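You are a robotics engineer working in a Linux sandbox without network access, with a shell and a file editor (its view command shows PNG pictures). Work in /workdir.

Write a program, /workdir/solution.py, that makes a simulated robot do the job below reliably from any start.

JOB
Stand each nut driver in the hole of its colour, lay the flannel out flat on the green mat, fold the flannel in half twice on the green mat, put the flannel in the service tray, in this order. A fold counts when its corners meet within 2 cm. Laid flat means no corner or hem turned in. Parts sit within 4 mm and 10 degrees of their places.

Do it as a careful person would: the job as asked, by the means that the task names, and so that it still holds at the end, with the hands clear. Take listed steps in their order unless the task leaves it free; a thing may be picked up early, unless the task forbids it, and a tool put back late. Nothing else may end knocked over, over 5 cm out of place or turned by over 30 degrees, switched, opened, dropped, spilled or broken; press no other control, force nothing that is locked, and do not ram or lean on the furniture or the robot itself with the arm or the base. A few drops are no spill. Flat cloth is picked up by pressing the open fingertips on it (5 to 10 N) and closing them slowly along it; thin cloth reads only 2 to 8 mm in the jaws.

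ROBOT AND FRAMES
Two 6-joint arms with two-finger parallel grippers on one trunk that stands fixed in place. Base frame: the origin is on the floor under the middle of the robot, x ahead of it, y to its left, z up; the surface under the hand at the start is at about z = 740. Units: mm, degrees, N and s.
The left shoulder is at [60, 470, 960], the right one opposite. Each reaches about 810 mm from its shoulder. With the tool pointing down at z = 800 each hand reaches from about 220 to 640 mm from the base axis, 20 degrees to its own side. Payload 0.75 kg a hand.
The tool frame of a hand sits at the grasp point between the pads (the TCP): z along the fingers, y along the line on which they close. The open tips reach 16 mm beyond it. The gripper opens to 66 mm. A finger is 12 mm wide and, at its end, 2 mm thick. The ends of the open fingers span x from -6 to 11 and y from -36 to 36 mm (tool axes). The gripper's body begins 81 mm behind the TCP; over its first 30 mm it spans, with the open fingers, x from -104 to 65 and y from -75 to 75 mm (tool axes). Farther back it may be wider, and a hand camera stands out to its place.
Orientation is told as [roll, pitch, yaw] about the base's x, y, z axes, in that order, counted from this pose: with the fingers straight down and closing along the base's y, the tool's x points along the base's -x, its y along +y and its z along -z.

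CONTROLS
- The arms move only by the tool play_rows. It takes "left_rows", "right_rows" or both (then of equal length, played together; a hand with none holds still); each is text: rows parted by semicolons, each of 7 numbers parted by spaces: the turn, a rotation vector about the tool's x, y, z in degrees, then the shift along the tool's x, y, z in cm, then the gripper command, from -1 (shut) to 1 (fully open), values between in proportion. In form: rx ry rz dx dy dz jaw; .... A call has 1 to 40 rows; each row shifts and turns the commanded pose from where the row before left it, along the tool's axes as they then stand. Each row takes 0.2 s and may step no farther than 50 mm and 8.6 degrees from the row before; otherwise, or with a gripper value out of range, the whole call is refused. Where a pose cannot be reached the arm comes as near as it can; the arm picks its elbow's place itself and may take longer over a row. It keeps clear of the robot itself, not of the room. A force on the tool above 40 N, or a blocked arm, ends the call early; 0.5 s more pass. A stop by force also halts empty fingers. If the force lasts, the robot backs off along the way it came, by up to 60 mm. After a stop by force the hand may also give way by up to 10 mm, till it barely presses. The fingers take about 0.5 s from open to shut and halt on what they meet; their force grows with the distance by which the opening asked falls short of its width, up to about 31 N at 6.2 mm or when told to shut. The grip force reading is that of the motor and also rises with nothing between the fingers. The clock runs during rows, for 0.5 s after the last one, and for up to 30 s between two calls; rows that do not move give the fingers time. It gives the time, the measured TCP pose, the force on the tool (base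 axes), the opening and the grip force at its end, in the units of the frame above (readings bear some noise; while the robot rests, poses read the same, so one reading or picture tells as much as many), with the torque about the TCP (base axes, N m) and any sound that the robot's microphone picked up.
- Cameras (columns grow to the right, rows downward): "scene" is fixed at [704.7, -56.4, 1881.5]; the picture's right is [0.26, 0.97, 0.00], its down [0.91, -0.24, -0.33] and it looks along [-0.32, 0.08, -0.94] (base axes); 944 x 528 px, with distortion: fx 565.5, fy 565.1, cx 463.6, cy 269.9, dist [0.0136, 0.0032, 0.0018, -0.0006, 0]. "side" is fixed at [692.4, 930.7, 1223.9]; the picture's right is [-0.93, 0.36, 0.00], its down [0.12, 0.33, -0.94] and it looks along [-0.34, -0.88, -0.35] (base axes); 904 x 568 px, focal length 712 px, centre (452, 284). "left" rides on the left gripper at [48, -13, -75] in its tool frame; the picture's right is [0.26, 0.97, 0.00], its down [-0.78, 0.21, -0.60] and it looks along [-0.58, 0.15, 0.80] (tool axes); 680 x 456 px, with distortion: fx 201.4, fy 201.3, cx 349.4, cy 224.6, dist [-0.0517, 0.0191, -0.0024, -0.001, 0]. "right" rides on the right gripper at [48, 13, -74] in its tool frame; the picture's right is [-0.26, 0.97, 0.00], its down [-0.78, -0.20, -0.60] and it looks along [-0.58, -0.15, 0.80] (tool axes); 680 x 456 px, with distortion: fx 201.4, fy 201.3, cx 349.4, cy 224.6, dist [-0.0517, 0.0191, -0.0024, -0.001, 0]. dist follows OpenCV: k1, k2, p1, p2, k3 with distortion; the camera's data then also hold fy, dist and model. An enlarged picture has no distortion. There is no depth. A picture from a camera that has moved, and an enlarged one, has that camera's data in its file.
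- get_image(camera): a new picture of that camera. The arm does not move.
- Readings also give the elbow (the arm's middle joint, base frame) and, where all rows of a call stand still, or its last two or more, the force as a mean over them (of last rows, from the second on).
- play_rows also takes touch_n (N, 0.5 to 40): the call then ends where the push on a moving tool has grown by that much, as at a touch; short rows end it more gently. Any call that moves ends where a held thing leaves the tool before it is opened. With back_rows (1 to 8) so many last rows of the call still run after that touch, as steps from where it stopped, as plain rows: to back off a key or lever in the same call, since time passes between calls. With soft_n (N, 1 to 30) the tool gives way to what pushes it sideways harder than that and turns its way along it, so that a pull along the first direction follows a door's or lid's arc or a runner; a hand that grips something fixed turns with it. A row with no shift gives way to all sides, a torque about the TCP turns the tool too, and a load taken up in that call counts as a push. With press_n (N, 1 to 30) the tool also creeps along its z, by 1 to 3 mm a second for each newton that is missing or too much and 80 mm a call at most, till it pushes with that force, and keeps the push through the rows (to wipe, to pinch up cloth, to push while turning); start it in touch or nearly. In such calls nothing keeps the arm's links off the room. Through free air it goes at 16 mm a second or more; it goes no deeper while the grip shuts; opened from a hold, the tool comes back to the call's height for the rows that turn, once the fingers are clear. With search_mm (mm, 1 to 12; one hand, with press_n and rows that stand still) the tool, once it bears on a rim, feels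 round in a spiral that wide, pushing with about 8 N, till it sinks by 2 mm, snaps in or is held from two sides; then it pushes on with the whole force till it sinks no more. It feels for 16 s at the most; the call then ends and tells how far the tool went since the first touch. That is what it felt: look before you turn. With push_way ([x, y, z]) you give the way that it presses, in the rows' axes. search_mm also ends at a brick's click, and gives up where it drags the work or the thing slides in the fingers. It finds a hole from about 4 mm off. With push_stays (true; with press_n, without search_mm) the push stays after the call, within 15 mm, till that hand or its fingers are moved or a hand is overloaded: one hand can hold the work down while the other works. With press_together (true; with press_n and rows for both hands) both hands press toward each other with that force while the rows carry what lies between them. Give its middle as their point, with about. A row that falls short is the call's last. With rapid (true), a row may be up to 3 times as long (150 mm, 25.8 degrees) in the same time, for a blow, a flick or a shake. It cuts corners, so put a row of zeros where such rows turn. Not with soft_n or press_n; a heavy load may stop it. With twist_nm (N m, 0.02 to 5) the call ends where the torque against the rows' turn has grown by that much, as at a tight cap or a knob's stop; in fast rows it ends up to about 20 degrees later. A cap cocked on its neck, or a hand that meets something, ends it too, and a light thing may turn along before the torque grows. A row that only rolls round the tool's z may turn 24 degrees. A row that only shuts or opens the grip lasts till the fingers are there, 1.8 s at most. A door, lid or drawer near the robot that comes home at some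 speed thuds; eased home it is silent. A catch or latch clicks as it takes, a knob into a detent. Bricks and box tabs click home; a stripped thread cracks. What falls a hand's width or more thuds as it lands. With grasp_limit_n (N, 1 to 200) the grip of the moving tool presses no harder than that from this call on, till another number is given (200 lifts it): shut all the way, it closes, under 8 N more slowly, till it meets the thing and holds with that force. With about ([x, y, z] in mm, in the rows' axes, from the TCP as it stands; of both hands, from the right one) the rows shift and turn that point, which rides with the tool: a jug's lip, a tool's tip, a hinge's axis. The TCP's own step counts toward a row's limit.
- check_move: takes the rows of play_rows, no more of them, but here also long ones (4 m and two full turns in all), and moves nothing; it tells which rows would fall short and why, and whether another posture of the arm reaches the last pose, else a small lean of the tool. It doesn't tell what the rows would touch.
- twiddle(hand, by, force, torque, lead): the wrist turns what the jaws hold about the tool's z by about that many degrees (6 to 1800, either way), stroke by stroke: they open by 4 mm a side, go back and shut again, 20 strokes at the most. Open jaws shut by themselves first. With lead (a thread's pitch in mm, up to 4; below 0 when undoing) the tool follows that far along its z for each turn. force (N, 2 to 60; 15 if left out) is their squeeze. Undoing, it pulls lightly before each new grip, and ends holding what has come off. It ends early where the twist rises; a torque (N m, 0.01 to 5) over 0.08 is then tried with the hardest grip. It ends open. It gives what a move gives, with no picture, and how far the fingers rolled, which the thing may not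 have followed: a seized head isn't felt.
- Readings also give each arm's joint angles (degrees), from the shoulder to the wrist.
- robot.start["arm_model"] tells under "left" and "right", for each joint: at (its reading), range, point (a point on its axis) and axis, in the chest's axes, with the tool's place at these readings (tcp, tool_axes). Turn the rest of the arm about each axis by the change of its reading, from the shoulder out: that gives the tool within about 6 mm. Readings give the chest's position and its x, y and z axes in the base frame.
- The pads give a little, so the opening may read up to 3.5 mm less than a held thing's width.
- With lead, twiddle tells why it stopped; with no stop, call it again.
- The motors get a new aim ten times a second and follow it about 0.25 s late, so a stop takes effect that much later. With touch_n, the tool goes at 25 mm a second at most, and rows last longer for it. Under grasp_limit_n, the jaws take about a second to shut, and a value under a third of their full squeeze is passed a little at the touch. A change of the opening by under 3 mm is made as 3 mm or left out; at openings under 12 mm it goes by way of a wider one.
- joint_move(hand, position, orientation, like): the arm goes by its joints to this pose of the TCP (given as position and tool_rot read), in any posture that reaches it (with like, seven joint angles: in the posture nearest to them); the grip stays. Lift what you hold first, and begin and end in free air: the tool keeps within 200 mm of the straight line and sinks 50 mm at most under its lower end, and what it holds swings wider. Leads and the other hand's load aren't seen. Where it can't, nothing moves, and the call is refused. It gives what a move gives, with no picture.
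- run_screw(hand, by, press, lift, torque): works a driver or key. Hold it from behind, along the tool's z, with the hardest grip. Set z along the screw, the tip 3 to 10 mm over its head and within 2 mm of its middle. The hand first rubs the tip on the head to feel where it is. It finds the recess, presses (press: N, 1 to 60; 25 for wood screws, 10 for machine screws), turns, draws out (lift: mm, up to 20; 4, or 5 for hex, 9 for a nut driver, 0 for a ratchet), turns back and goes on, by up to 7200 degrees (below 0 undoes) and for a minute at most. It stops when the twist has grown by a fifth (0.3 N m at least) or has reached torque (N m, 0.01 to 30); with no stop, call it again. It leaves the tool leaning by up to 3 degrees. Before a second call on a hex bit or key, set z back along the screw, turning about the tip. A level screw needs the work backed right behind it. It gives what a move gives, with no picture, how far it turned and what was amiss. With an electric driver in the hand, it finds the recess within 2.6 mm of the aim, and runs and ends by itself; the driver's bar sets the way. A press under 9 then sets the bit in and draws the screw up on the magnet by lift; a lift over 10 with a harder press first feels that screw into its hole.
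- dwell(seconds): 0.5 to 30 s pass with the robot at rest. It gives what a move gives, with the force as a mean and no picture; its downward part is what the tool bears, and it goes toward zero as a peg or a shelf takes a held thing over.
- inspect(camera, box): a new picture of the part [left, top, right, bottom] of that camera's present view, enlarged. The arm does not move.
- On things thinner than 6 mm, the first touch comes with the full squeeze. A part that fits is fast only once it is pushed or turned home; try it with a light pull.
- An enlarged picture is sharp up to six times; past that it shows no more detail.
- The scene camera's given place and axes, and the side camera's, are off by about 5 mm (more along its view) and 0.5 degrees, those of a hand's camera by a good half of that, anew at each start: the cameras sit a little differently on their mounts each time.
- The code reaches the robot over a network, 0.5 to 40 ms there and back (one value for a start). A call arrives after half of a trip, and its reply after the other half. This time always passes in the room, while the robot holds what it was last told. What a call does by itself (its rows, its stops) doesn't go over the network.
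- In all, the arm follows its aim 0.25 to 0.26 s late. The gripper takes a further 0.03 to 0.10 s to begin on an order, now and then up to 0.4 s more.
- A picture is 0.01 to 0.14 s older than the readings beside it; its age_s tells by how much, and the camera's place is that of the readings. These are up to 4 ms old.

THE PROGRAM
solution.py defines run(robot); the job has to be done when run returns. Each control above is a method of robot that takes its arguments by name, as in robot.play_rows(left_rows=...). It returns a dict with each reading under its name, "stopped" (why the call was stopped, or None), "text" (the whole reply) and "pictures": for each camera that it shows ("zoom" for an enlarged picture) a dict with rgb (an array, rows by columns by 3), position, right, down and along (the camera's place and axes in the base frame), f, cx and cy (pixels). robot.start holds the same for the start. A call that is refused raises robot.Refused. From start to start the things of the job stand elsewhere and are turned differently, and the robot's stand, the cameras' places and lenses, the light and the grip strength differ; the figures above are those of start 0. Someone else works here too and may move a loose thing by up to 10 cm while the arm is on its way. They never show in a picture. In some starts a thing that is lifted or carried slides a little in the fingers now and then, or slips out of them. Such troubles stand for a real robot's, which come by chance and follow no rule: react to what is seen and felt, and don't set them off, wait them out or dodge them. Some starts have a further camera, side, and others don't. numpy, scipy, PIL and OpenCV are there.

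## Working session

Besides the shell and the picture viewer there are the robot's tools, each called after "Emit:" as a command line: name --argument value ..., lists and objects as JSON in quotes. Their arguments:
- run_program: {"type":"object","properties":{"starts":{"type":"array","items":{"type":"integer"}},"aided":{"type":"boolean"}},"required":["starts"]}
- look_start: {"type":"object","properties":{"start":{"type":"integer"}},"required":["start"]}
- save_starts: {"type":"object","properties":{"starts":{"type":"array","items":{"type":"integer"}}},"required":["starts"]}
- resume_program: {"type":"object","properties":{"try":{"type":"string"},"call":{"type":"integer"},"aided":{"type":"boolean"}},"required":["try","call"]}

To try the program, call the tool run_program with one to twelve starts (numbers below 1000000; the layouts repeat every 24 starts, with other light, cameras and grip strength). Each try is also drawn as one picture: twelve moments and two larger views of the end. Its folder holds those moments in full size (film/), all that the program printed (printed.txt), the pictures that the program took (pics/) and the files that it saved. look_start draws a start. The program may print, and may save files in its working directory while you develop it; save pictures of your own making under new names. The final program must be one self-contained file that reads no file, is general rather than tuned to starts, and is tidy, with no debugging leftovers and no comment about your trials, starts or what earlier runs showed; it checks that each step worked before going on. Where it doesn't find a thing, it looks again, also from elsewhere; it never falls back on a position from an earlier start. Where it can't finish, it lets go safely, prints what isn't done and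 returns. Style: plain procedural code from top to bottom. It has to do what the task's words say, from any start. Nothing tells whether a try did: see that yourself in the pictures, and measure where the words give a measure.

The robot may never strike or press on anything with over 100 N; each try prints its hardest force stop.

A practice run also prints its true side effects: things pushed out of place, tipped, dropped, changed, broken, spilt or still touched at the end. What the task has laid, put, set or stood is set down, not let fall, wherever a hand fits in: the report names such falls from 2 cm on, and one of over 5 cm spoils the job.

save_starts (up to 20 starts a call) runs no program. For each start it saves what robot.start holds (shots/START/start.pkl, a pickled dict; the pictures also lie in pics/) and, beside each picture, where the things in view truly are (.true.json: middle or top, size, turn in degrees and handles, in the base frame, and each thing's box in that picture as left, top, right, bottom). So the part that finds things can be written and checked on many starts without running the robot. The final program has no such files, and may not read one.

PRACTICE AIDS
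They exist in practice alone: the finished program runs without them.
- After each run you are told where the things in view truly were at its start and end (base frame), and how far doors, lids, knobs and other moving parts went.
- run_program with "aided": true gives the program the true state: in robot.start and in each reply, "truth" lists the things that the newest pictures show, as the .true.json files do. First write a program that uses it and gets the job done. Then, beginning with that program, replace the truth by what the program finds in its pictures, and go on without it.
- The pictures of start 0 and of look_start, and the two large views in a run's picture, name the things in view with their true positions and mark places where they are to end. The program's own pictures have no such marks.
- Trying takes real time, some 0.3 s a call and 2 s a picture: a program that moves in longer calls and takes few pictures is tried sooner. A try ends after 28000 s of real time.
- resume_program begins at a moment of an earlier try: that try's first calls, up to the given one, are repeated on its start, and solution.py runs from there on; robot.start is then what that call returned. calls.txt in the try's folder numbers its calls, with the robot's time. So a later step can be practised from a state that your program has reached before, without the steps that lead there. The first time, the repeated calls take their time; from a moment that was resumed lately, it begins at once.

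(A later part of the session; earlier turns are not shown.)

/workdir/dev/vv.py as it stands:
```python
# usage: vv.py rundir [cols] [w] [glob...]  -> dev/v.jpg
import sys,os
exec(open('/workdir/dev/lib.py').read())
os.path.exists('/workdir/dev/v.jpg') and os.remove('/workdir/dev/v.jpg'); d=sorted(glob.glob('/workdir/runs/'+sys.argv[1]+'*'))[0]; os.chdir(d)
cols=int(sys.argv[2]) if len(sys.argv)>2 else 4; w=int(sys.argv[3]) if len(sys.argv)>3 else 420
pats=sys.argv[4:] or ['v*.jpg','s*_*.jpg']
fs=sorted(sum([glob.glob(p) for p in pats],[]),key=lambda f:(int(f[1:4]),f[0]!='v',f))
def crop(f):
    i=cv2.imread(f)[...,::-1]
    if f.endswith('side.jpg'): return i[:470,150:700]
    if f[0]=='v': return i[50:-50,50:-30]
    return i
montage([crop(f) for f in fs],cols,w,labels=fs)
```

```bash
cd /workdir; cat src/h_cloth_sight.py src/i_hanging_sight.py src/j_cloth_moves.py
```

```text
# ---------------------------------------------------------------- seeing the flannel

LONG_SIDE, SHORT_SIDE, HEM, CLOTH_CELL = 392.0, 335.0, 17.0, 1.5


def cloth_in(camera, centre, half, z):
    """The flannel in a top view: its mask, its outline and where its red stripes are, or None."""
    view, places, valid = top_view(camera, centre, half, z, CLOTH_CELL)
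    warmth = (view[..., 0] - view[..., 2]) / (view.sum(-1) + 20)
    on_mat = within(S.mat, (-MAT_HALF, MAT_HALF), places, -4)
    in_tray = within(S.tray, TRAY_OUTSIDE, places, 12)
    yellow = (view[..., 1] - view[..., 2]) / (view.sum(-1) + 20)
    sure = valid & (warmth > 0.18) & (yellow > 0.15)
    if sure.sum() < 500:
        return None
    usual, usual_yellow = np.median(warmth[sure]), np.median(yellow[sure])
    stripes = (warmth > 0.9 * usual) & (tint(view)[..., 0] > np.median(tint(view)[sure, 0]) + 0.28)
    mask = np.where(on_mat, warmth > 0.45 * usual, (yellow > 0.68 * usual_yellow) & (warmth > 0.7 * usual)
                    | stripes & ~in_tray) & valid
    mask = cv2.morphologyEx(mask.astype(np.uint8), cv2.MORPH_OPEN, np.ones((3, 3), np.uint8))
    mask = cv2.morphologyEx(mask, cv2.MORPH_CLOSE, cv2.getStructuringElement(cv2.MORPH_ELLIPSE, (7, 7)))
    contour = max(cv2.findContours(mask, cv2.RETR_EXTERNAL, cv2.CHAIN_APPROX_NONE)[0], key=cv2.contourArea, default=None)
    if contour is None or cv2.contourArea(contour) * CLOTH_CELL ** 2 < 6000:
        return None
    mask = cv2.drawContours(np.zeros_like(mask), [contour], 0, 1, -1)
    outline = ndimage.gaussian_filter1d(places[contour[:, 0, 1], contour[:, 0, 0]], 1.0, 0, mode="wrap")
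    ground = (mask == 0) & ((view[..., 1] > 1.12 * view[..., 0]) | (warmth > 0.06) & ~on_mat)
    cloth = SimpleNamespace(view=view, ground=ground, origin=places[0, 0], mask=mask.astype(np.float32), outline=evenly(outline, 2.0),
                            depth=cv2.distanceTransform(mask, cv2.DIST_L2, 5) * CLOTH_CELL - CLOTH_CELL / 2,
                            stripes=(stripes & (mask > 0)).astype(np.float32),
                            share=mask.sum() * CLOTH_CELL ** 2 / (LONG_SIDE * SHORT_SIDE), middle=places[mask > 0].mean(0))
    cloth.corners = sharp_corners(cloth)
    return cloth


def value_at(cloth, layer, places):
    places = np.asarray(places, float)
    cells = ((places[..., :2] - cloth.origin) / CLOTH_CELL)[..., ::-1]
    return sample(layer, cells.reshape(-1, 1, 2)).reshape(places.shape[:-1])


def evenly(outline, step):
    """A closed outline with its points evenly spaced, going anticlockwise."""
    closed = np.vstack([outline, outline[:1]])
    if np.sum(closed[:-1, 0] * closed[1:, 1] - closed[1:, 0] * closed[:-1, 1]) < 0:
        closed = closed[::-1]
    run = np.r_[0, np.cumsum(length(np.diff(closed, axis=0)))]
    return np.stack([np.interp(np.arange(0, run[-1], step), run, closed[:, i]) for i in (0, 1)], -1)


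def sharp_corners(cloth):
    """The points of the outline that jut out, each matched with the looks of a true corner."""
    outline = cloth.outline
    ahead, behind = (unit(np.roll(outline, shift, 0) - outline) for shift in (-12, 12))
    angles = np.degrees(np.arctan2(ahead[:, 0] * behind[:, 1] - ahead[:, 1] * behind[:, 0], np.sum(ahead * behind, 1))) % 360
    peaks = np.flatnonzero((angles == ndimage.minimum_filter1d(angles, 17, mode="wrap")) & (angles < 145))
    return [match_corner(cloth, outline[i], heading(ahead[i]) + angles[i] / 2, angles[i]) for i in peaks]


def match_corner(cloth, place, inward, angle):
    """Fit two square edges, with a stripe beside the short one; `long` is the long one's heading."""
    steps = np.arange(4.0, 35.0, 5.0)
    row = lambda offset: np.stack([np.full(len(steps), offset), steps], -1)
    inside, outside = (np.vstack([row(offset), row(offset)[:, ::-1]]) for offset in (3.0, -3.0))
    places = place + np.stack(np.mgrid[-6:7:1.5, -6:7:1.5], -1).reshape(-1, 1, 2)
    best = SimpleNamespace(place=place, inward=inward, angle=angle, long=inward, likeness=0.0)
    for turn in np.arange(-20, 21, 4):
        for side in (-1, 1):
            axes = np.array([direction(inward + turn + 45 * side), direction(inward + turn - 45 * side)])
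            seen = lambda layer, points: value_at(cloth, layer, places + points @ axes).mean(1)
            stripe = np.max([seen(cloth.stripes, row(offset)) for offset in HEM + np.array([-3, 0, 3])], 0)
            likeness = (seen(cloth.mask, inside) * (1 - seen(cloth.mask, outside))) ** 2 * (0.3 + 0.7 * stripe)
            if likeness.max() > max(best.likeness, 0.2):
                fitted = places[likeness > likeness.max() - 0.02, 0].mean(0)
                best = SimpleNamespace(place=fitted, inward=inward + turn, angle=angle, long=inward + turn + 45 * side,
                                       likeness=likeness.max())
    return best


def free_edge(cloth, start, end, hidden=0.0):
    """Whether the outline runs straight from one place to another, apart from a stretch hidden at the end."""
    first, last = (np.argmin(length(cloth.outline - place)) for place in (start, end))
    count = len(cloth.outline)
    arc = cloth.outline[(first + np.linspace(0, wrap(last - first, count), 60).astype(int)) % count]
    arc = arc[length(arc - end) >= hidden]
    return len(arc) > 20 and np.abs((arc - start) @ across(unit(arc[-1] - start))).max() < 20 and \
        length(arc[-1] - end) < hidden + 30


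def sides_of(corners):
    return length(np.roll(corners, -1, 0) - corners)


def four_corners(cloth):
    """The outermost points of an oblong outline, anticlockwise from the one nearest the mat's near left."""
    sides = np.roll(cloth.outline, -10, 0) - cloth.outline
    turn = np.angle(np.sum(np.exp(4j * (np.arctan2(sides[:, 1], sides[:, 0]) - np.radians(S.mat[2])))), True) / 4
    corners = np.array([cloth.outline[np.argmax(cloth.outline @ direction(S.mat[2] + turn + way))]
                        for way in (135, 225, 315, 45)])
    for i, corner in enumerate(corners):
        seen = min(cloth.corners, key=lambda each: length(each.place - corner), default=None)
        if seen and seen.likeness > 0.6 and length(seen.place - corner) < 6:
            corners[i] = seen.place
    return corners


def flat_corners(cloth):
    """The four corners of the flannel if it lies flat with no corner or hem turned in, else None."""
    corners = four_corners(cloth)
    sides = sides_of(corners)
    whole = np.tile([LONG_SIDE, SHORT_SIDE] if sides[0] > sides[1] else [SHORT_SIDE, LONG_SIDE], 2)
    dent = max(cv2.pointPolygonTest(corners.astype(np.float32), tuple(point), True) for point in cloth.outline)
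    likeness = [max((each.likeness for each in cloth.corners if length(each.place - corner) < 6), default=0) for corner in corners]
    log("flat?", sides - whole, "dent %.1f" % dent, np.array(likeness) * 10, "share %.3f" % cloth.share)  # DEV
    return corners if min(likeness) > 0.6 and np.all(sides > whole - 11) and dent < 8 and cloth.share > 0.965 else None


def cloth_on_table():
    return cloth_in(take_close_up("scene", mat_corners(70)), S.mat[:2], MAT_HALF + 130, TABLE_Z + 3)


def look_at_cloth(hands=HANDS):
    """Move these hands out of the way and look at the mat from above."""
    park(hands, mat_corners(10))
    cloth = cloth_on_table()
    describe(cloth)  # DEV
    if cloth is None:
        raise Trouble("the flannel is not to be seen")
    return cloth


def seen_at(hand):
    """Where a hand's fingertips seem to be on the mat, seen from above."""
    eye = camera_at("scene")["position"]
    return meet_level(eye, unit(now_at(hand)[0] - eye), TABLE_Z + 3)[:2]


def lies_as_before(cloth):
    """Whether no part of the flannel has come on to ground that was bare."""
    now = cloth_on_table()
    bare = ndimage.binary_erosion(cloth.ground, iterations=5)
    if now is not None and np.sum(now.mask[bare]) * CLOTH_CELL ** 2 >= 900: log("MOVED", np.sum(now.mask[bare]) * CLOTH_CELL ** 2)  # DEV
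    return now is not None and np.sum(now.mask[bare]) * CLOTH_CELL ** 2 < 900




# ---------------------------------------------------------------- seeing the hanging flannel

def upright_view(camera, top, facing):
    """The picture laid on an upright plane under a place: colours and places, indexed by depth and width."""
    depths, widths = np.arange(210.0, 470.0), np.arange(-130.0, 130.0)
    places = top - depths[:, None, None] * UP + widths[:, None] * at_height(direction(facing - 90), 0)
    return cv2.GaussianBlur(sample(camera["rgb"].astype(np.float32), project(camera, places)), (0, 0), 1.5, sigmaY=0.8), places


def level_stripes(view):
    """Each red stripe that runs across a view between yellow cloth, as its row in every column or nan."""
    red, green, blue = np.moveaxis(view, -1, 0)
    hue = (green - blue) / np.maximum(red - blue, 0.3 * red + 3)
    beside = np.minimum(np.roll(hue, 9, 0), np.roll(hue, -9, 0))
    ridge = (beside - hue) * (beside > 0.5) * (red > blue + 8)
    labels, count = ndimage.label(ridge > 0.16)
    stripes = []
    for label in range(1, count + 1):
        weights = (ridge - 0.15) * (labels == label)
        thickness = (weights > 0).sum(0)
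        rows = np.arange(len(view)) @ weights / (weights.sum(0) + 1e-9)
        rows[(thickness < 3) | (thickness > 14)] = np.nan
        if np.isfinite(rows).sum() >= 22:
            stripes.append(rows)
    return stripes


def hem_contrast(view, rows):
    """How sharply the picture changes a hem's width below a stripe, in each column."""
    below = np.nan_to_num(rows)[:, None] + np.arange(8, 28)
    levels = np.log(sample(view, np.stack([np.broadcast_to(np.arange(len(rows))[:, None], below.shape), below], -1)) + 8)
    return np.abs(levels[:, 5:] - levels[:, :-5]).max((1, 2))


def crossing(origins, rays):
    """The points nearest to pairs of sight lines."""
    gap, cosine = origins[1] - origins[0], np.sum(rays[0] * rays[1], -1)
    return origins[0] + rays[0] * ((rays[0] @ gap - cosine * (rays[1] @ gap)) / (1 - cosine ** 2))[:, None]


def hem_spots(cameras, top, facing):
    """Spots on the stripe of a hem that hangs level before two cameras, one above the other."""
    views, places = zip(*(upright_view(camera, top, facing) for camera in cameras))
    eyes, others, spots = [camera["position"] for camera in cameras], level_stripes(views[1]), []
    for rows in level_stripes(views[0]):
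        curves = []
        for other in others:
            shared = np.flatnonzero(np.isfinite(rows + other))
            overlap = len(shared) / np.sum(np.isfinite(rows) | np.isfinite(other))
            if len(shared) >= 22 and overlap > 0.4:
                rays = [unit(places[0][0, shared] - found[shared, None] * UP - eye) for found, eye in zip((rows, other), eyes)]
                curve = ndimage.gaussian_filter1d(crossing(eyes, rays), 2.0, 0, mode="nearest")
                if np.median(length((curve - top)[:, :2])) < 125:
                    curves.append((overlap, shared, curve))
        if curves:
            _, shared, curve = max(curves, key=lambda match: match[0])
            contrast = hem_contrast(views[0], rows)[shared]
            for i in range(10, len(curve) - 10, 3):
                around = slice(max(0, i - 16), i + 17)
                way = unit(curve[around][-3:].mean(0) - curve[around][:3].mean(0))
                spots.append(SimpleNamespace(place=curve[i], depth=length(curve[i] - top), contrast=np.median(contrast[around]),
                                             slope=abs(np.degrees(np.arcsin(way @ unit(curve[i] - top)))),
                                             slant=wrap(heading(way) - facing + 90), margin=min(i, len(curve) - i)))
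    return spots
# ---------------------------------------------------------------- handling the flannel

PINCH_OPENING, SWEEP_OPENING, HANDS_APART = 38.0, 44.0, 235.0


class Mishap(Trouble):
    """The flannel was missed or lost, and has to be looked at afresh."""


def reaching(hand, place, twist):
    """The posture at a place with the fingers leaning outward no more than is needed, or None."""
    for lean in range(0, 100, 2):
        axes = tool_axes(bearing(hand, place), lean) @ about_z(-twist)
        for q in postures(hand, place, axes, TIP, 1):
            if q[2] > 36 and abs(q[3]) < 90:
                return q
    return None


def reach_at(hand, height):
    """How far from its shoulder a hand can carry the flannel at a height above the mat."""
    for radius in range(min(810, int(700 + height)), 500, -5):
        if reaching(hand, at_height(SHOULDER[hand][:2] + [radius, 0], TABLE_Z + height), 0) is not None:
            break
    return radius - 5.0


def yaw_of(hand):
    """Where the hand would face if its lean away from the shoulder were taken out."""
    place, axes = aimed_at(hand)
    side = at_height(across(direction(bearing(hand, place))), 0)
    return bearing(hand, place) + np.degrees(np.arctan2(side @ -axes[:, 0], side @ axes[:, 1]))


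def holds_cloth(hand):
    return 0.7 < width(hand) < 25 and S.opening[hand] == 0


def carry(paths):
    stopped = follow(paths)
    if stopped:
        raise Mishap(stopped)


def glide(stations, yaws=None, step=26.0):
    """Carry the flannel through stations, each with a place for every hand, leaning as the reach needs."""
    routes = {hand: np.array([aimed_at(hand)[0]] + [station[hand] for station in stations]) for hand in stations[0]}
    run = np.r_[0, np.cumsum(np.max([length(np.diff(places, axis=0)) for places in routes.values()], 0) + 1e-6)]
    first = {hand: yaw_of(hand) for hand in routes}
    spin = {hand: wrap(yaws[hand] - first[hand]) if yaws else 0.0 for hand in routes}
    count = int(max(run[-1] / step, *(abs(angle) / 7 for angle in spin.values()))) + 1
    paths = {}
    for hand, places in routes.items():
        q, paths[hand] = S.goal[hand], []
        for share in np.arange(1, count + 1) / count:
            place = np.array([np.interp(share * run[-1], run, places[:, i]) for i in range(3)])
            twist = np.clip(first[hand] + share * spin[hand] - bearing(hand, place), -150, 150)
            ideal, axes = reaching(hand, place, twist), tool_pose(hand, q)[1]
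            turn = np.zeros(3) if ideal is None else turn_of(axes.T @ tool_pose(hand, ideal)[1])
            q = solve_near(hand, place, axes @ turned(turn * min(1.0, 14.0 / (length(turn) + 1e-9))), q)
            paths[hand].append(q)
    carry(paths)


def above_mat(place, height):
    return at_height(place, TABLE_Z + height)


def abreast(left, span, height, way=None):
    """A station with the left hand over a place and the right hand a span from it, by default along the mat."""
    way = S.mat[2] - 90 if way is None else way
    return {"left": above_mat(left, height), "right": above_mat(left[:2] + span * direction(way), height)}


def span_of(where=now_at):
    return length(where("left")[0] - where("right")[0])


def hang_up(left, height, yaws):
    """Raise the flannel that both hands hold, till it hangs between them along the mat."""
    start, gap = aimed_at("left")[0], aimed_at("right")[0] - aimed_at("left")[0]
    span, way = max(length(gap) - 20, HANDS_APART), heading(gap)
    glide([abreast(start[:2] + share ** 2 * (left - start[:2]), span, 60 + np.sqrt(share) * (height - 60),
                   way + share * wrap(S.mat[2] - 90 - way)) for share in (0.1, 0.3, 0.5, 0.75, 1)], yaws)


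def stretch():
    """Part the hands till the flannel holds them back; returns the span at which it is just straight."""
    left = aimed_at("left")[0]
    slack = np.clip(span_of(aimed_at) - span_of(), -4, 4)
    while span_of(aimed_at) - span_of() < slack + 8:
        if span_of() > LONG_SIDE + 45:
            raise Mishap("the flannel does not hang between the hands")
        glide([abreast(left, span_of(aimed_at) + 13, left[2] - TABLE_Z)])
    log("SPAN", span_of()); snap()  # DEV
    return span_of() - 6


def tipped(axes, toward, angle):
    """These axes, turned so that the fingertips point more toward a heading."""
    return turned(angle * at_height(direction(toward - 90), 0)) @ axes


def low_pose(hand, spots, yaw, toward=0.0, tilt=0.0, ground=TABLE_Z):
    """The least lean with which the fingertips can touch the ground at these spots, or None."""
    outward = 1 if abs(wrap(yaw - bearing(hand, spots[0]))) <= 90 else -1
    for lean in range(0, 50, 4):
        axes = tipped(tool_axes(yaw, outward * lean), toward, tilt)
        options = [[q for q in postures(hand, at_height(spot, ground - 6), axes, TIP, 1)
                    if q[2] > 34 and abs(q[3]) < 100 and headroom(hand, q, ground=TABLE_Z - 20) > 0] for spot in spots]
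        if all(options):
            return SimpleNamespace(hand=hand, spot=spots[0], yaw=yaw, lean=lean, axes=axes, posture=options[0][0])
    return None


def facing(hand, place, line_heading):
    """Of the two ways along a line, the one that leads away from the shoulder."""
    return bearing(hand, place) + wrap(line_heading - bearing(hand, place), 180)


def plan_pinch(hand, cloth, target, shun=()):
    """Where and how both fingers can press on the cloth nearest to a target; None if out of reach."""
    grid = target + np.stack(np.mgrid[-60:61:2, -60:61:2], -1).reshape(-1, 2)
    grid = grid[within(S.mat, (-MAT_HALF, MAT_HALF), grid, -3)]
    feet = np.array([[x, y] for x in (-5, 5) for y in (-PINCH_OPENING / 2 - 1.5, PINCH_OPENING / 2 + 1.5)])
    plans = []
    for turn in np.arange(-90, 90, 7.5) if len(grid) else []:
        yaw = bearing(hand, target) + turn
        cramped = value_at(cloth, cloth.depth, grid[:, None] + from_frame(np.array([0, 0, yaw]), feet)).min(1) < 4
        plan = not cramped.all() and low_pose(hand, [grid[np.argmin(length(grid - target) + 1000 * cramped)]], yaw)
        if plan and arms_apart(hand, plan.posture) > 38:
            plan.cost = length(plan.spot - target) + 0.25 * plan.lean + 0.04 * abs(turn)
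            plan.cost += sum(max(0.0, 20 - 0.5 * abs(wrap(yaw - failed, 180))) for failed in shun)
            plans.append(plan)
    return min(plans, key=lambda plan: plan.cost, default=None)


def plan_sweep(hand, edge, inward, tilt):
    """How one finger, on the mat before an edge, can sweep all layers up against the other; None if out of reach."""
    spots = [edge + inset * direction(inward) for inset in (SWEEP_OPENING / 2 - 6, SWEEP_OPENING - 6)]
    plan = low_pose(hand, spots, facing(hand, edge, inward + 90), inward, tilt)
    if plan:
        plan.end, plan.tilt = spots[1], tilt
    return plan


def hover(plan, cloth, opening, top):
    """Bring the open fingers over their spot; returns whether the flannel still lies as it was seen."""
    travel(plan.hand, line(plan.hand, plan.posture, above_mat(plan.spot, top + 20))[-1], opening, TABLE_Z + top + 80)
    settle([plan.hand], 2.5)
    return lies_as_before(cloth)


def close_on_cloth(plan, path, openings):
    """Shut the fingers while they press on the mat, and lift them a little; returns whether they hold the flannel."""
    hand = plan.hand
    follow({hand: [S.goal[hand]] * 2 + path + path[-1:]}, np.r_[openings[0], openings, 0],
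           press_n=7.0, push_way=list(plan.axes.T @ -UP))
    log("grip", hand, plan.spot, "yaw %.0f lean %.0f" % (plan.yaw, plan.lean), "at", now_at(hand)[0], "w", width(hand), "g", S.last[hand + "_grasp_force"])  # DEV
    move(hand, aimed_at(hand)[0] + 25 * UP, step=8)
    anchor(hand)
    log("HELD", "sweep" if hasattr(plan, "end") else "pinch", holds_cloth(hand), width(hand))  # DEV
    return holds_cloth(hand)


def pinch(plan, cloth, top=15.0):
    """Pinch up a ridge of the top layer."""
    if not hover(plan, cloth, PINCH_OPENING, top):
        return False
    move(plan.hand, above_mat(plan.spot, 2), plan.axes, step=7)
    return close_on_cloth(plan, [S.goal[plan.hand]] * 5, np.linspace(PINCH_OPENING, 0, 6))


def sweep(plan, cloth):
    """Take an edge, with all its layers, between the fingers."""
    if not hover(plan, cloth, SWEEP_OPENING, 15.0):
        return False
    move(plan.hand, above_mat(plan.spot, SWEEP_OPENING / 2 * np.sin(np.radians(plan.tilt)) + 1), plan.axes, step=7)
    path = line(plan.hand, S.goal[plan.hand], above_mat(plan.end, 1), count=8)
    return close_on_cloth(plan, path, np.linspace(SWEEP_OPENING, 0, 9))


def draw_off(shifts, step):
    follow({hand: line(hand, S.goal[hand], aimed_at(hand)[0] + shift, step=step) for hand, shift in shifts.items()})


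def let_go(hands):
    """Open the fingers where they are and draw them up out of the cloth."""
    set_opening(hands, 30.0)
    draw_off({hand: 60 * UP for hand in hands}, 15)


def lay_edge(ends, way, ground=TABLE_Z):
    """Put the held edge down at these places, tipping it over toward a heading, and let it spring flat."""
    poses = {}
    for hand, end in ends.items():
        yaw = yaw_of(hand) + wrap(way + 90 - yaw_of(hand), 180)
        options = (low_pose(hand, [end[:2]], yaw, way + 180, tilt, ground + 12) for tilt in range(20, -41, -10))
        pose = next(filter(None, options), None)
        poses[hand] = (at_height(end, ground + 12), pose.axes if pose else None)
        log("lay edge", hand, end, pose and pose.lean, pose and pose.axes[:, 2] * 10)  # DEV
    count = max(len(line(hand, S.goal[hand], *poses[hand], step=11)) for hand in ends)
    carry({hand: line(hand, S.goal[hand], *poses[hand], count=count) for hand in ends})
    snap()  # DEV
    follow({hand: line(hand, S.goal[hand], poses[hand][0] + 12 * UP, count=4) for hand in ends}, [16, 32, 48, 64])
    draw_off({hand: 60 * UP for hand in ends}, 15)


def put_down():
    """After a mishap, lower whatever still hangs in the fingers on to the mat and let it go."""
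    for _ in range(2):
        hands = [hand for hand in HANDS if holds_cloth(hand)]
        try:
            for hand in hands:
                anchor(hand)
            if len(hands) == 1:
                hand = hands[0]
                spots = from_frame(S.mat, np.linspace([-30, 0], [-150, 190 if hand == "left" else -190], 20))
                spot = spots[np.argmax(distance_from(hand, spots) < 720)]
                glide([{hand: at_height(spot, max(aimed_at(hand)[0][2], TABLE_Z + 190))}, {hand: above_mat(spot, 50)}])
            elif hands:
                glide([abreast(from_frame(S.mat, [-120, 205]), span_of(), height) for height in (190, 50)])
            break
        except Mishap:
            continue
    let_go([hand for hand in HANDS if S.opening[hand] == 0] or HANDS)
```

```bash
cd /workdir; cat src/k_spreading.py src/y_dev.py dev/m3.py
```

```text
# ---------------------------------------------------------------- spreading the flannel
# Hung from a corner, the flannel has a stretch of its far hem level, next to the far end of a long edge.
# Stretched between these two, it hangs flat, with the other long edge free.

LEFT_LINE = 206.0  # where the left hand passes along the mat
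HANGING_Z = 1390.0


def take_corner(cloth):
    """With the right hand, pinch the flannel where it looks most like a true corner."""
    failed = []
    for _ in range(5):
        plans = []
        for corner in cloth.corners + [SimpleNamespace(place=cloth.middle, likeness=-0.5)]:
            plan = plan_pinch("right", cloth, corner.place, failed)
            if plan:
                plans.append((corner.likeness + length(corner.place - cloth.middle) / 800 - plan.cost / 100, plan))
        if not plans:
            break
        log("take worth %.2f cost %.0f" % (max(w for w, _ in plans), max(plans, key=lambda rated: rated[0])[1].cost))  # DEV
        plan = max(plans, key=lambda rated: rated[0])[1]
        if pinch(plan, cloth, 75.0 if cloth.share < 0.35 else 35.0):
            return
        cloth, failed = look_at_cloth(), failed + [plan.yaw]
    raise Mishap("the right hand could not pinch the flannel")


def hanging_spot():
    """A spot well inside the mat over which both hands can work."""
    local = np.stack(np.mgrid[-110:1:10, -110:201:10], -1).reshape(-1, 2)
    spots = from_frame(S.mat, local)
    return spots[np.argmin(distance_from("right", spots) + 3 * (distance_from("left", spots) - 720).clip(0)
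                           + 2 * (330 - spots[:, 0]).clip(0) + (local - [-20, 0]) ** 2 @ [0.01, 0.004])]


def pointing(hand, place, lean, twist):
    """The posture at a place with the fingers leaning away from the shoulder, or None."""
    options = postures(hand, place, tool_axes(bearing(hand, place), lean) @ about_z(-twist), TIP, 1)
    return next((q for q in options if abs(q[3]) < 90 and q[2] > 28), None)


def roll_to(hand, angle):
    """Turn the wrist's last joint, and let the flannel come to rest."""
    q = np.r_[S.goal[hand][:5], angle]
    carry({hand: list(np.linspace(S.goal[hand], q, int(abs(angle - S.goal[hand][5]) / 8) + 2)) + [q] * 4})


def sight_hem(stands, steepest):
    """Look from both stands of the left hand for the best spot on a level hem; None unless it is seen twice."""
    top, cameras, found = now_at("right")[0], [take_picture("left")], None
    facing = bearing("left", top)
    for _ in range(4):
        stands.reverse()
        follow({"left": line("left", S.goal["left"], *tool_pose("left", stands[0], TIP), step=20) + [stands[0]]})
        cameras.append(take_picture("left"))
        spots = [spot for spot in hem_spots(sorted(cameras[-2:], key=lambda camera: camera["position"][2]), top, facing)
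                 if spot.slope < steepest and abs(spot.slant) < 35 and spot.contrast > 0.4 and 285 < spot.depth < 395]
        before, found = found, min(spots, key=lambda spot: spot.depth + spot.slope + 0.2 * abs(spot.slant), default=None)
        if found is None:
            return None
        log("hem", found.place, "depth %.0f slope %.0f slant %.0f contrast %.1f" % (found.depth, found.slope, found.slant, found.contrast))  # DEV
        if before and min(length(spot.place - before.place) for spot in spots) < 5:
            return found
    return None


def grip_hem(spot):
    """From below, get the left hand's fingers round a hanging hem and shut them; returns whether they hold it."""
    forward = at_height(direction(bearing("left", spot.place)), 0)
    options = (pointing("left", spot.place + 8 * (forward + UP), lean, 90) for lean in range(135, 109, -5))
    q = next((q for q in options if q is not None), None)
    if q is None:
        return False
    place, axes = tool_pose("left", q, TIP)
    before = line("left", q, place - 65 * axes[:, 2])[-1]
    follow({"left": swing("left", S.goal["left"], before)}, 44.0)
    settle(["left"], 2.0)
    move("left", place, axes, step=14)
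    set_opening(["left"], 0.0, 3)
    move("left", place - 45 * forward, step=14)
    log("HELD hem", holds_cloth("left"), width("left"), "lean %.0f" % np.degrees(np.arccos(-axes[2, 2]))); snap(); take_picture("left")  # DEV
    return holds_cloth("left")


def catch_hem():
    """Hang the flannel from the right hand and turn it till the left hand can take its level hem."""
    spot = hanging_spot()
    top, facing = at_height(spot, HANGING_Z), bearing("left", spot)
    roll = 160.0 * np.sign(S.goal["right"][5])
    glide([{"right": above_mat(aimed_at("right")[0], 200)}, {"right": top}], {"right": bearing("right", spot) - 0.9 * roll})
    stands = [pointing("left", at_height(spot - 200 * direction(facing), HANGING_Z - depth), 97, 0) for depth in (400, 350)]
    travel("left", stands[0], FULLY_OPEN, 930)
    settle(["left"], 4.0)
    for turn, share in enumerate(np.r_[1:-1.1:-0.25, -0.6:1.1:0.4]):
        roll_to("right", share * roll)
        hem = sight_hem(stands, 12 if turn < 9 else 22)
        if hem and grip_hem(hem):
            return True
        if hem:
            move("left", aimed_at("left")[0] - at_height(50 * direction(facing), 30), opening=FULLY_OPEN)
            follow({"left": swing("left", S.goal["left"], stands[0])})
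    snap()  # DEV
    return False


def trail_out():
    """Draw the flannel that hangs from the right hand along the mat, so that its lowest corner lies bare."""
    park(["left"], mat_corners(10))
    start, end = from_frame(S.mat, [[-20, 130], [-40, -170]])
    start = end + unit(start - end) * min(300, 300 - (distance_from("right", start) - 640))
    glide([{"right": above_mat(start, 500)}, {"right": above_mat(0.8 * start + 0.2 * end, 420)}, {"right": above_mat(end, 130)}])
    let_go(["right"])


def farthest_left(height, side=LEFT_LINE):
    """How far along the mat the left hand can carry the flannel at a height."""
    xs = np.arange(-200.0, 241.0, 4.0)
    reached = distance_from("left", from_frame(S.mat, np.c_[xs, np.full(len(xs), side)])) < reach_at("left", height)
    return xs[reached].max(initial=xs[0])


def slanted(left_x, right_x, span, height, side=LEFT_LINE):
    """A station with the hands a span apart, each at its own distance along the mat."""
    slant = np.degrees(np.arcsin(np.clip((right_x - left_x) / span, -0.6, 0.6)))
    return abreast(from_frame(S.mat, [left_x, side]), span, height, S.mat[2] - 90 + slant)


def handover_spot():
    """A spot toward the mat's near left corner that the left hand reaches with ease."""
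    spots = from_frame(S.mat, np.linspace([-60, 140], [-170, 215], 23))
    return spots[np.argmin(np.abs(distance_from("left", spots) - 570) + 5 * (290 - spots[:, 0]).clip(0))]


def lay_away(span):
    """Lay the flannel that hangs by a long edge down away from the robot, so that its free edge lies nearest."""
    hang, (near, side) = SHORT_SIDE - 20, to_frame(S.mat, handover_spot())
    near, side = max(min(near, -110), 285 - S.mat[0]), np.clip(side, 180, 192)
    left = min(230.0, farthest_left(130, side) - near)
    stations = [slanted(near + share * left, near + share * min(230, left + 60), span, height, side)
                for share, height in ((-0.12, hang + 45), (-0.12, hang + 20), (0.2, hang - 18), (1, hang + 25 - left))]
    glide(stations, step=18)
    let_go(HANDS)


def open_up(cloth):
    """Get a long edge of the flannel to lie straight on the near side of the mat."""
    take_corner(cloth)
    if not catch_hem():
        return trail_out()
    end = abreast(from_frame(S.mat, [-90, LEFT_LINE - 10]), 290, 390)
    halfway = {hand: (aimed_at(hand)[0] + end[hand]) / 2 for hand in HANDS}
    halfway["right"] += 60 * unit(halfway["right"] - halfway["left"])
    glide([halfway, end])
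    lay_away(stretch())


def along_long_edge(corner, place):
    """Whether the long edge that starts at this corner leads toward a place."""
    return corner.likeness > 0.5 and abs(wrap(corner.long - heading(place - corner.place))) < 25


def plan_hem_grip(hand, corner):
    """How to take a corner by its long edge."""
    return plan_sweep(hand, corner.place + 17 * direction(corner.long), 2 * corner.inward - corner.long, 4.5)


def long_edge_in_reach(cloth):
    """The corners, left and right, of a straight long edge that both hands can take, or None."""
    true = [corner for corner in cloth.corners if corner.likeness > 0.6]
    pairs = [(a, b) for a in true for b in true if a.place[1] > b.place[1] + 200 and cloth.share > 0.42
             and length(a.place - b.place) > LONG_SIDE - 35 and along_long_edge(a, b.place) and along_long_edge(b, a.place)
             and free_edge(cloth, a.place, b.place) and plan_hem_grip("left", a) and plan_hem_grip("right", b)]
    return min(pairs, key=lambda pair: pair[0].place[0] + pair[1].place[0], default=None)


def take_hem(hand, cloth, corner):
    """Take a corner by its long edge; returns the hand's yaw against that edge."""
    for _ in range(4):
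        cloth = cloth or look_at_cloth([hand])
        corner = min(cloth.corners, key=lambda seen: length(seen.place - corner.place))
        plan = corner.likeness > 0.4 and plan_hem_grip(hand, corner)
        if not plan:
            break
        if sweep(plan, cloth):
            return plan.yaw - corner.long
        cloth = None
    raise Mishap("the %s hand could not take the hem" % hand)


def lay_out(cloth, corners):
    """Hang the flannel up by a long edge and lay it flat toward the robot."""
    yaws = {"left": take_hem("left", cloth, corners[0]) + S.mat[2] - 90}
    yaws["right"] = take_hem("right", None, corners[1]) + S.mat[2] + 90
    hang = SHORT_SIDE - 12
    hang_up(from_frame(S.mat, [-60, LEFT_LINE]), hang + 40, yaws)
    span = stretch()
    near = np.clip(farthest_left(hang + 10) - hang - 20, -225, -145)
    station = lambda x, height: abreast(from_frame(S.mat, [near + x, LEFT_LINE]), span, height)
    glide([station(hang + 20, hang + 30)])
    glide([station(hang + 15, hang + 5), station(hang - 35, hang - 25), station(55, 60)], step=18)
    snap()  # DEV
    lay_edge(station(0, 0), S.mat[2] + 180)


def slide(cloth, shift):
    """Press two fingertips on the flat flannel near its leading edge and slide it along the mat."""
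    spots = cloth.middle + np.arange(260, 0, -5)[:, None] * unit(shift)
    for spot in spots[value_at(cloth, cloth.depth, spots) > 30]:
        plan = low_pose("right", [spot, spot + shift], bearing("right", spot + shift))
        if plan:
            if hover(plan, cloth, FULLY_OPEN, 15.0):
                move("right", above_mat(spot, 2), step=7)
                path = line("right", S.goal["right"], above_mat(spot + shift, 2), step=6)
                follow({"right": [S.goal["right"]] * 2 + path}, press_n=4.0, push_way=list(plan.axes.T @ -UP))
                draw_off({"right": 50 * UP}, 12)
            return


def spread_flannel():
    """Get the flannel flat on the mat, a long edge toward the robot; returns how it then lies."""
    for _ in range(16):
        cloth = look_at_cloth()
        save_state("round%d" % _)  # DEV
        if S.last["t"] > getattr(S, "limit", 1e9): break  # DEV
        try:
            corners = flat_corners(cloth)
            if corners is not None and abs(wrap(heading(corners[0] - corners[1]) - S.mat[2] - 90)) < 12:
                local = to_frame(S.mat, corners)
                if np.all(np.abs(local) < MAT_HALF + 2):
                    return cloth
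                slide(cloth, from_frame(S.mat, [-15, 22]) - corners.mean(0))
            elif pair := long_edge_in_reach(cloth):
                lay_out(cloth, pair)
            else:
                open_up(cloth)
        except Mishap as mishap:
            log("MISHAP", mishap)  # DEV
            put_down()
    raise Trouble("the flannel could not be laid flat")


#DEVFILE
np.set_printoptions(precision=1, suppress=True, linewidth=250)
T0 = time.time(); S.debug = None; S.size = 0
def log(*a):
    with open("log.txt", "a") as f: print(*a, file=f)
def report(hands, n, options, stopped):
    r = S.last
    log("[%4.0f %6.1f] n%d" % (time.time() - T0, r["t"], n), {k: v for k, v in options.items() if k != "push_way"} or "",
        *["| %s %s e%s q%s F%s w%.1f g%.0f" % (h[0], now_at(h)[0], now_at(h)[0] - aimed_at(h)[0], S.reading[h].round().astype(int), np.round(r[h + "_ft_force"]).astype(int), width(h), r[h + "_grasp_force"]) for h in hands], stopped or "")
    if stopped or "search_mm" in options: log("      TEXT", " ".join(l for l in r["text"].split("\n") if not l.startswith(("left_", "right_", "chest", "t:")))[:500])
def save_state(name):
    pickle.dump({k: v for k, v in vars(S).items() if k not in ("robot",)}, open(name + ".pkl", "wb"))
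    log("STATE", name, "t", S.last["t"])
def load_state(robot, path):
    S.grip = {}; vars(S).update(pickle.load(open(path, "rb"))); S.robot = robot
def keep(name, obj): pickle.dump(obj, open(name + ".pkl", "wb"))
def show(name, rgb): cv2.imwrite(name + ".jpg", np.clip(rgb, 0, 255).astype(np.uint8)[..., ::-1])


def record(name, camera):
    S.count = getattr(S, "count", 0) + 1
    c = dict(camera); c["rgb"] = cv2.imencode(".jpg", camera["rgb"][..., ::-1], [cv2.IMWRITE_JPEG_QUALITY, 96])[1]
    keep("c%03d_%s" % (S.count, name), dict(camera=c, truth=getattr(S, "truth", None), tray=S.tray, mat=getattr(S, "mat", None), holes=S.holes,
         tool={h: now_at(h, TCP) for h in HANDS}, held=getattr(S, "held", None), t=S.last["t"]))
    log("   pic c%03d_%s" % (S.count, name))




def describe(cloth):
    t = [o for o in (S.truth or []) if o["name"] == "flannel" and "own_corners" in o]
    if t: log("TRUTH", np.array(t[0]["own_corners"]).astype(int).tolist(), {k: v for k, v in t[0].items() if k in ("lies_open", "top_z", "foot_top_z", "folds")})
    if cloth is None: return log("no cloth")
    log("cloth share %.2f" % cloth.share, [(*c.place.round().astype(int).tolist(), int(c.angle), round(float(c.likeness), 2)) for c in cloth.corners])
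    im = cloth.view.copy(); cell = lambda p: tuple(int(round(v)) for v in ((np.asarray(p)[:2] - cloth.origin) / CLOTH_CELL)[::-1])
    for p in cloth.outline[::2]: cv2.circle(im, cell(p), 0, (255, 0, 255), -1)
    for c in cloth.corners:
        cv2.circle(im, cell(c.place), 4, (255, 255, 255), 1)
        if c.likeness > 0.3: cv2.line(im, cell(c.place), cell(c.place + 40 * c.likeness * direction(c.long)), (0, 255, 255), 2)
    for k, p in enumerate(t[0]["own_corners"] if t else []): cv2.putText(im, str(k), tuple(np.add(cell(p), (-4, 4)).tolist()), 0, 0.45, (0, 0, 255), 2)
    show("v%03d" % S.count, im)
def snap(name="side"):
    try: r = S.robot.get_image(camera=name)
    except Exception as e: name = "scene"; r = S.robot.get_image(camera=name)
    show("s%03d_%.0f_%s" % (S.count, S.last["t"], name), r["pictures"][name]["rgb"])
    t = [o for o in (r.get("truth") or []) if o["name"] == "flannel" and "own_corners" in o]
    if t: log("HANG", (max(now_at(h)[0][2] for h in HANDS if S.opening[h] == 0) - np.array(t[0]["own_corners"])[:, 2]).astype(int) if min(S.opening.values()) == 0 else "")
def true_corners():
    return np.array([o for o in S.truth if o["name"] == "flannel" and "own_corners" in o][0]["own_corners"], float)
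def take_over(robot, path):
    load_state(robot, path); note(robot.start); S.goal = dict(S.reading)
    for h in HANDS:
        S.command[h] = read_pose(robot.start, h); S.opening[h] = 0.0 if width(h) < 12 else FULLY_OPEN; S.adrift[h] = True; S.lead[h] = np.zeros(6); anchor(h)


def run(robot):
    begin(robot); survey(); S.standing = set(COLOURS); save_state("surveyed")
    S.limit = S.last["t"] + 200
    try:
        spread_flannel(); save_state("flat"); print("flat at", S.last["t"])
    except Exception as e:
        import traceback; log(traceback.format_exc()); print("EXC", repr(e)[:100])
```

```bash
cd /workdir; cat dev/t23.py dev/lib.py; cat dev/lg.sh dev/ms.sh; ls runs/031_start14 | head -100
```

```text
exec(open('/workdir/dev/t21.py').read().split("def pairs")[0])
ims=[]
for run,a,b in eval(sys.argv[1]):
    ds=[load_pic(f) for f in sorted(glob.glob(f'/workdir/runs/{run}/c*_left.pkl')) if a<=int(f.split('/')[-1][1:4])<=b]
    for d0,d1 in zip(ds,ds[1:]):
        if abs(d0.camera['position'][2]-d1.camera['position'][2])<30: continue
        lo,hi=sorted((d0,d1),key=lambda d:d.camera['position'][2])
        top=lo.tool['right'][0]+lo.tool['right'][1]@TIP; facing=bearing('left',top)
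        spots=hem_spots([lo.camera,hi.camera],top,facing)
        im,pl=upright_view(lo.camera,top,facing); im=np.ascontiguousarray(im)
        n=at_height(direction(facing),0); eye=lo.camera['position']
        for p in spots:
            v=p.place-eye; hit=eye+v*((top-eye)@n)/(v@n); px=(int(130+(hit-top)[:2]@direction(facing-90)),int(top[2]-210-hit[2]))
            cv2.circle(im,px,1,(0,0,255) if p.slope>=22 else (255,255,255) if abs(p.slant)>=35 else (255,0,255) if p.contrast<=0.4 or not 285<p.depth<395 else (0,255,255) if p.slope>=12 else (0,255,0),-1)
        ims.append(im)
montage(ims,14,135)
import glob, json, sys
import os; os.path.exists("/workdir/dev/v.jpg") and os.remove("/workdir/dev/v.jpg")
for f in sorted(glob.glob('/workdir/src/[a-y]_*.py')): exec(compile(open(f).read(), f, 'exec'))
np.set_printoptions(precision=1, suppress=True, linewidth=200)
def read_pose0(r,h): return np.array(r[h+'_position'],float), Rotation.from_euler('xyz',r[h+'_tool_rot'],degrees=True).as_matrix()@FINGERS_DOWN
def blank(st):
    S.offset={h:np.zeros(6) for h in HANDS}; S.mount={n:np.zeros(6) for n in HANDS+('scene',)}
    S.scene_place=st['pictures']['scene']['position']; S.tray=None; S.work_centre=np.array([450.,0]); S.holes={}
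    S.lens_place={}
    for h in HANDS:
        p,R=read_pose0(st,h); S.lens_place[h]=R.T@(st['pictures'][h]['position']-p)
def truth_of(s):
    tj=json.load(open(f'/workdir/shots/{s}/pics/000_scene.true.json'))['things']
    T=np.array([o for o in tj if o['name']=='service tray' and 'centre' in o][0]['centre']); return T,np.array([T[0]+27,T[1]-410,740.])
def blank(st):
    class R: start=st
    begin(R)

def load_pic(f):
    d=pickle.load(open(f,'rb')); d['camera']['rgb']=np.ascontiguousarray(cv2.imdecode(d['camera']['rgb'],1)[...,::-1])
    S.tray=d['tray']; S.mat=d['mat']; S.holes=d['holes']; return SimpleNamespace(**d)
def montage(ims,cols,w,out='/workdir/dev/v.jpg',labels=None):
    ims=[cv2.resize(np.clip(i,0,255).astype(np.uint8)[...,::-1].copy(),(w,int(i.shape[0]*w/i.shape[1])),interpolation=cv2.INTER_AREA) for i in ims]
    for i,l in zip(ims,labels or []): cv2.putText(i,str(l),(4,14),0,.45,(255,255,255),1)
    h=max(i.shape[0] for i in ims); ims=[np.vstack([i,np.zeros((h-i.shape[0],w,3),np.uint8)]) for i in ims]
    while len(ims)%cols: ims.append(np.zeros((h,w,3),np.uint8))
    cv2.imwrite(out,np.vstack([np.hstack(ims[i:i+cols]) for i in range(0,len(ims),cols)]),[cv2.IMWRITE_JPEG_QUALITY,88])
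#!/bin/bash
# short log
grep -v "^\[.*[0-9] $" /workdir/runs/$1/log.txt | grep -v "pic c\|^survey\|^  *\[\|TEXT\|^cloth share\|^flat? \[.*share 0\.[0-7]" | sed 's/.top_z.: [0-9.]*, //; s/.lies_open.://; s/, \(7[0-9][0-9]\)\]/]/g' | cut -c1-${2:-130}
#!/bin/bash
# ms.sh RUNNO cols w starts... : one-line logs + stacked montage
r=$1; c=$2; w=$3; shift 3
for s in "$@"; do echo "== $s"; /workdir/dev/lg.sh ${r}_start$s 150 | grep -v "^grip\|TRUTH\|HELD .* True\|^  \|Trace\|^shades\|surveyed\|^lay edge\|held thing" | sed 's/likeness //; s/free //; s/long //; s/False/F/g; s/True/T/g; s/\(\.[0-9]\)[0-9]\{3,\}/\1/g; s/^\(\[ *[0-9]* *[0-9.]*\]\).*g[0-9]* /\1 /; s/^take //; s/STATE //' | tr '\n' ';'; echo; python3 /workdir/dev/vv.py ${r}_start$s $c $w $PATS; cp /workdir/dev/v.jpg /workdir/dev/v_$s.jpg; done
python3 - "$@" <<'EOP'
import cv2,numpy as np,sys
cv2.imwrite('/workdir/dev/v.jpg',np.vstack([np.pad(cv2.imread('/workdir/dev/v_%s.jpg'%s),((0,4),(0,0),(0,0)),constant_values=255) for s in sys.argv[1:]]))
EOP
c001_scene.pkl
c002_scenez.pkl
c003_scenez.pkl
c004_scenez.pkl
c005_scenez.pkl
c006_left.pkl
c007_left.pkl
c008_left.pkl
c009_left.pkl
c010_left.pkl
c011_left.pkl
c012_left.pkl
c013_left.pkl
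c014_left.pkl
c015_left.pkl
c016_left.pkl
c017_left.pkl
c018_left.pkl
c019_left.pkl
c020_left.pkl
c021_left.pkl
c022_left.pkl
c023_left.pkl
c024_left.pkl
c025_left.pkl
c026_left.pkl
c027_left.pkl
c028_left.pkl
c029_left.pkl
c030_left.pkl
c031_left.pkl
c032_left.pkl
c033_left.pkl
c034_scenez.pkl
c035_scenez.pkl
c036_scenez.pkl
c037_scenez.pkl
c038_left.pkl
c039_left.pkl
c040_left.pkl
c041_left.pkl
c042_scenez.pkl
calls.txt
film
film.png
log.txt
pics
printed.txt
round0.pkl
round1.pkl
round2.pkl
s033_180_side.jpg
s040_261_side.jpg
s041_270_side.jpg
solution.py
surveyed.pkl
v002.jpg
v004.jpg
v034.jpg
v036.jpg
v042.jpg
```

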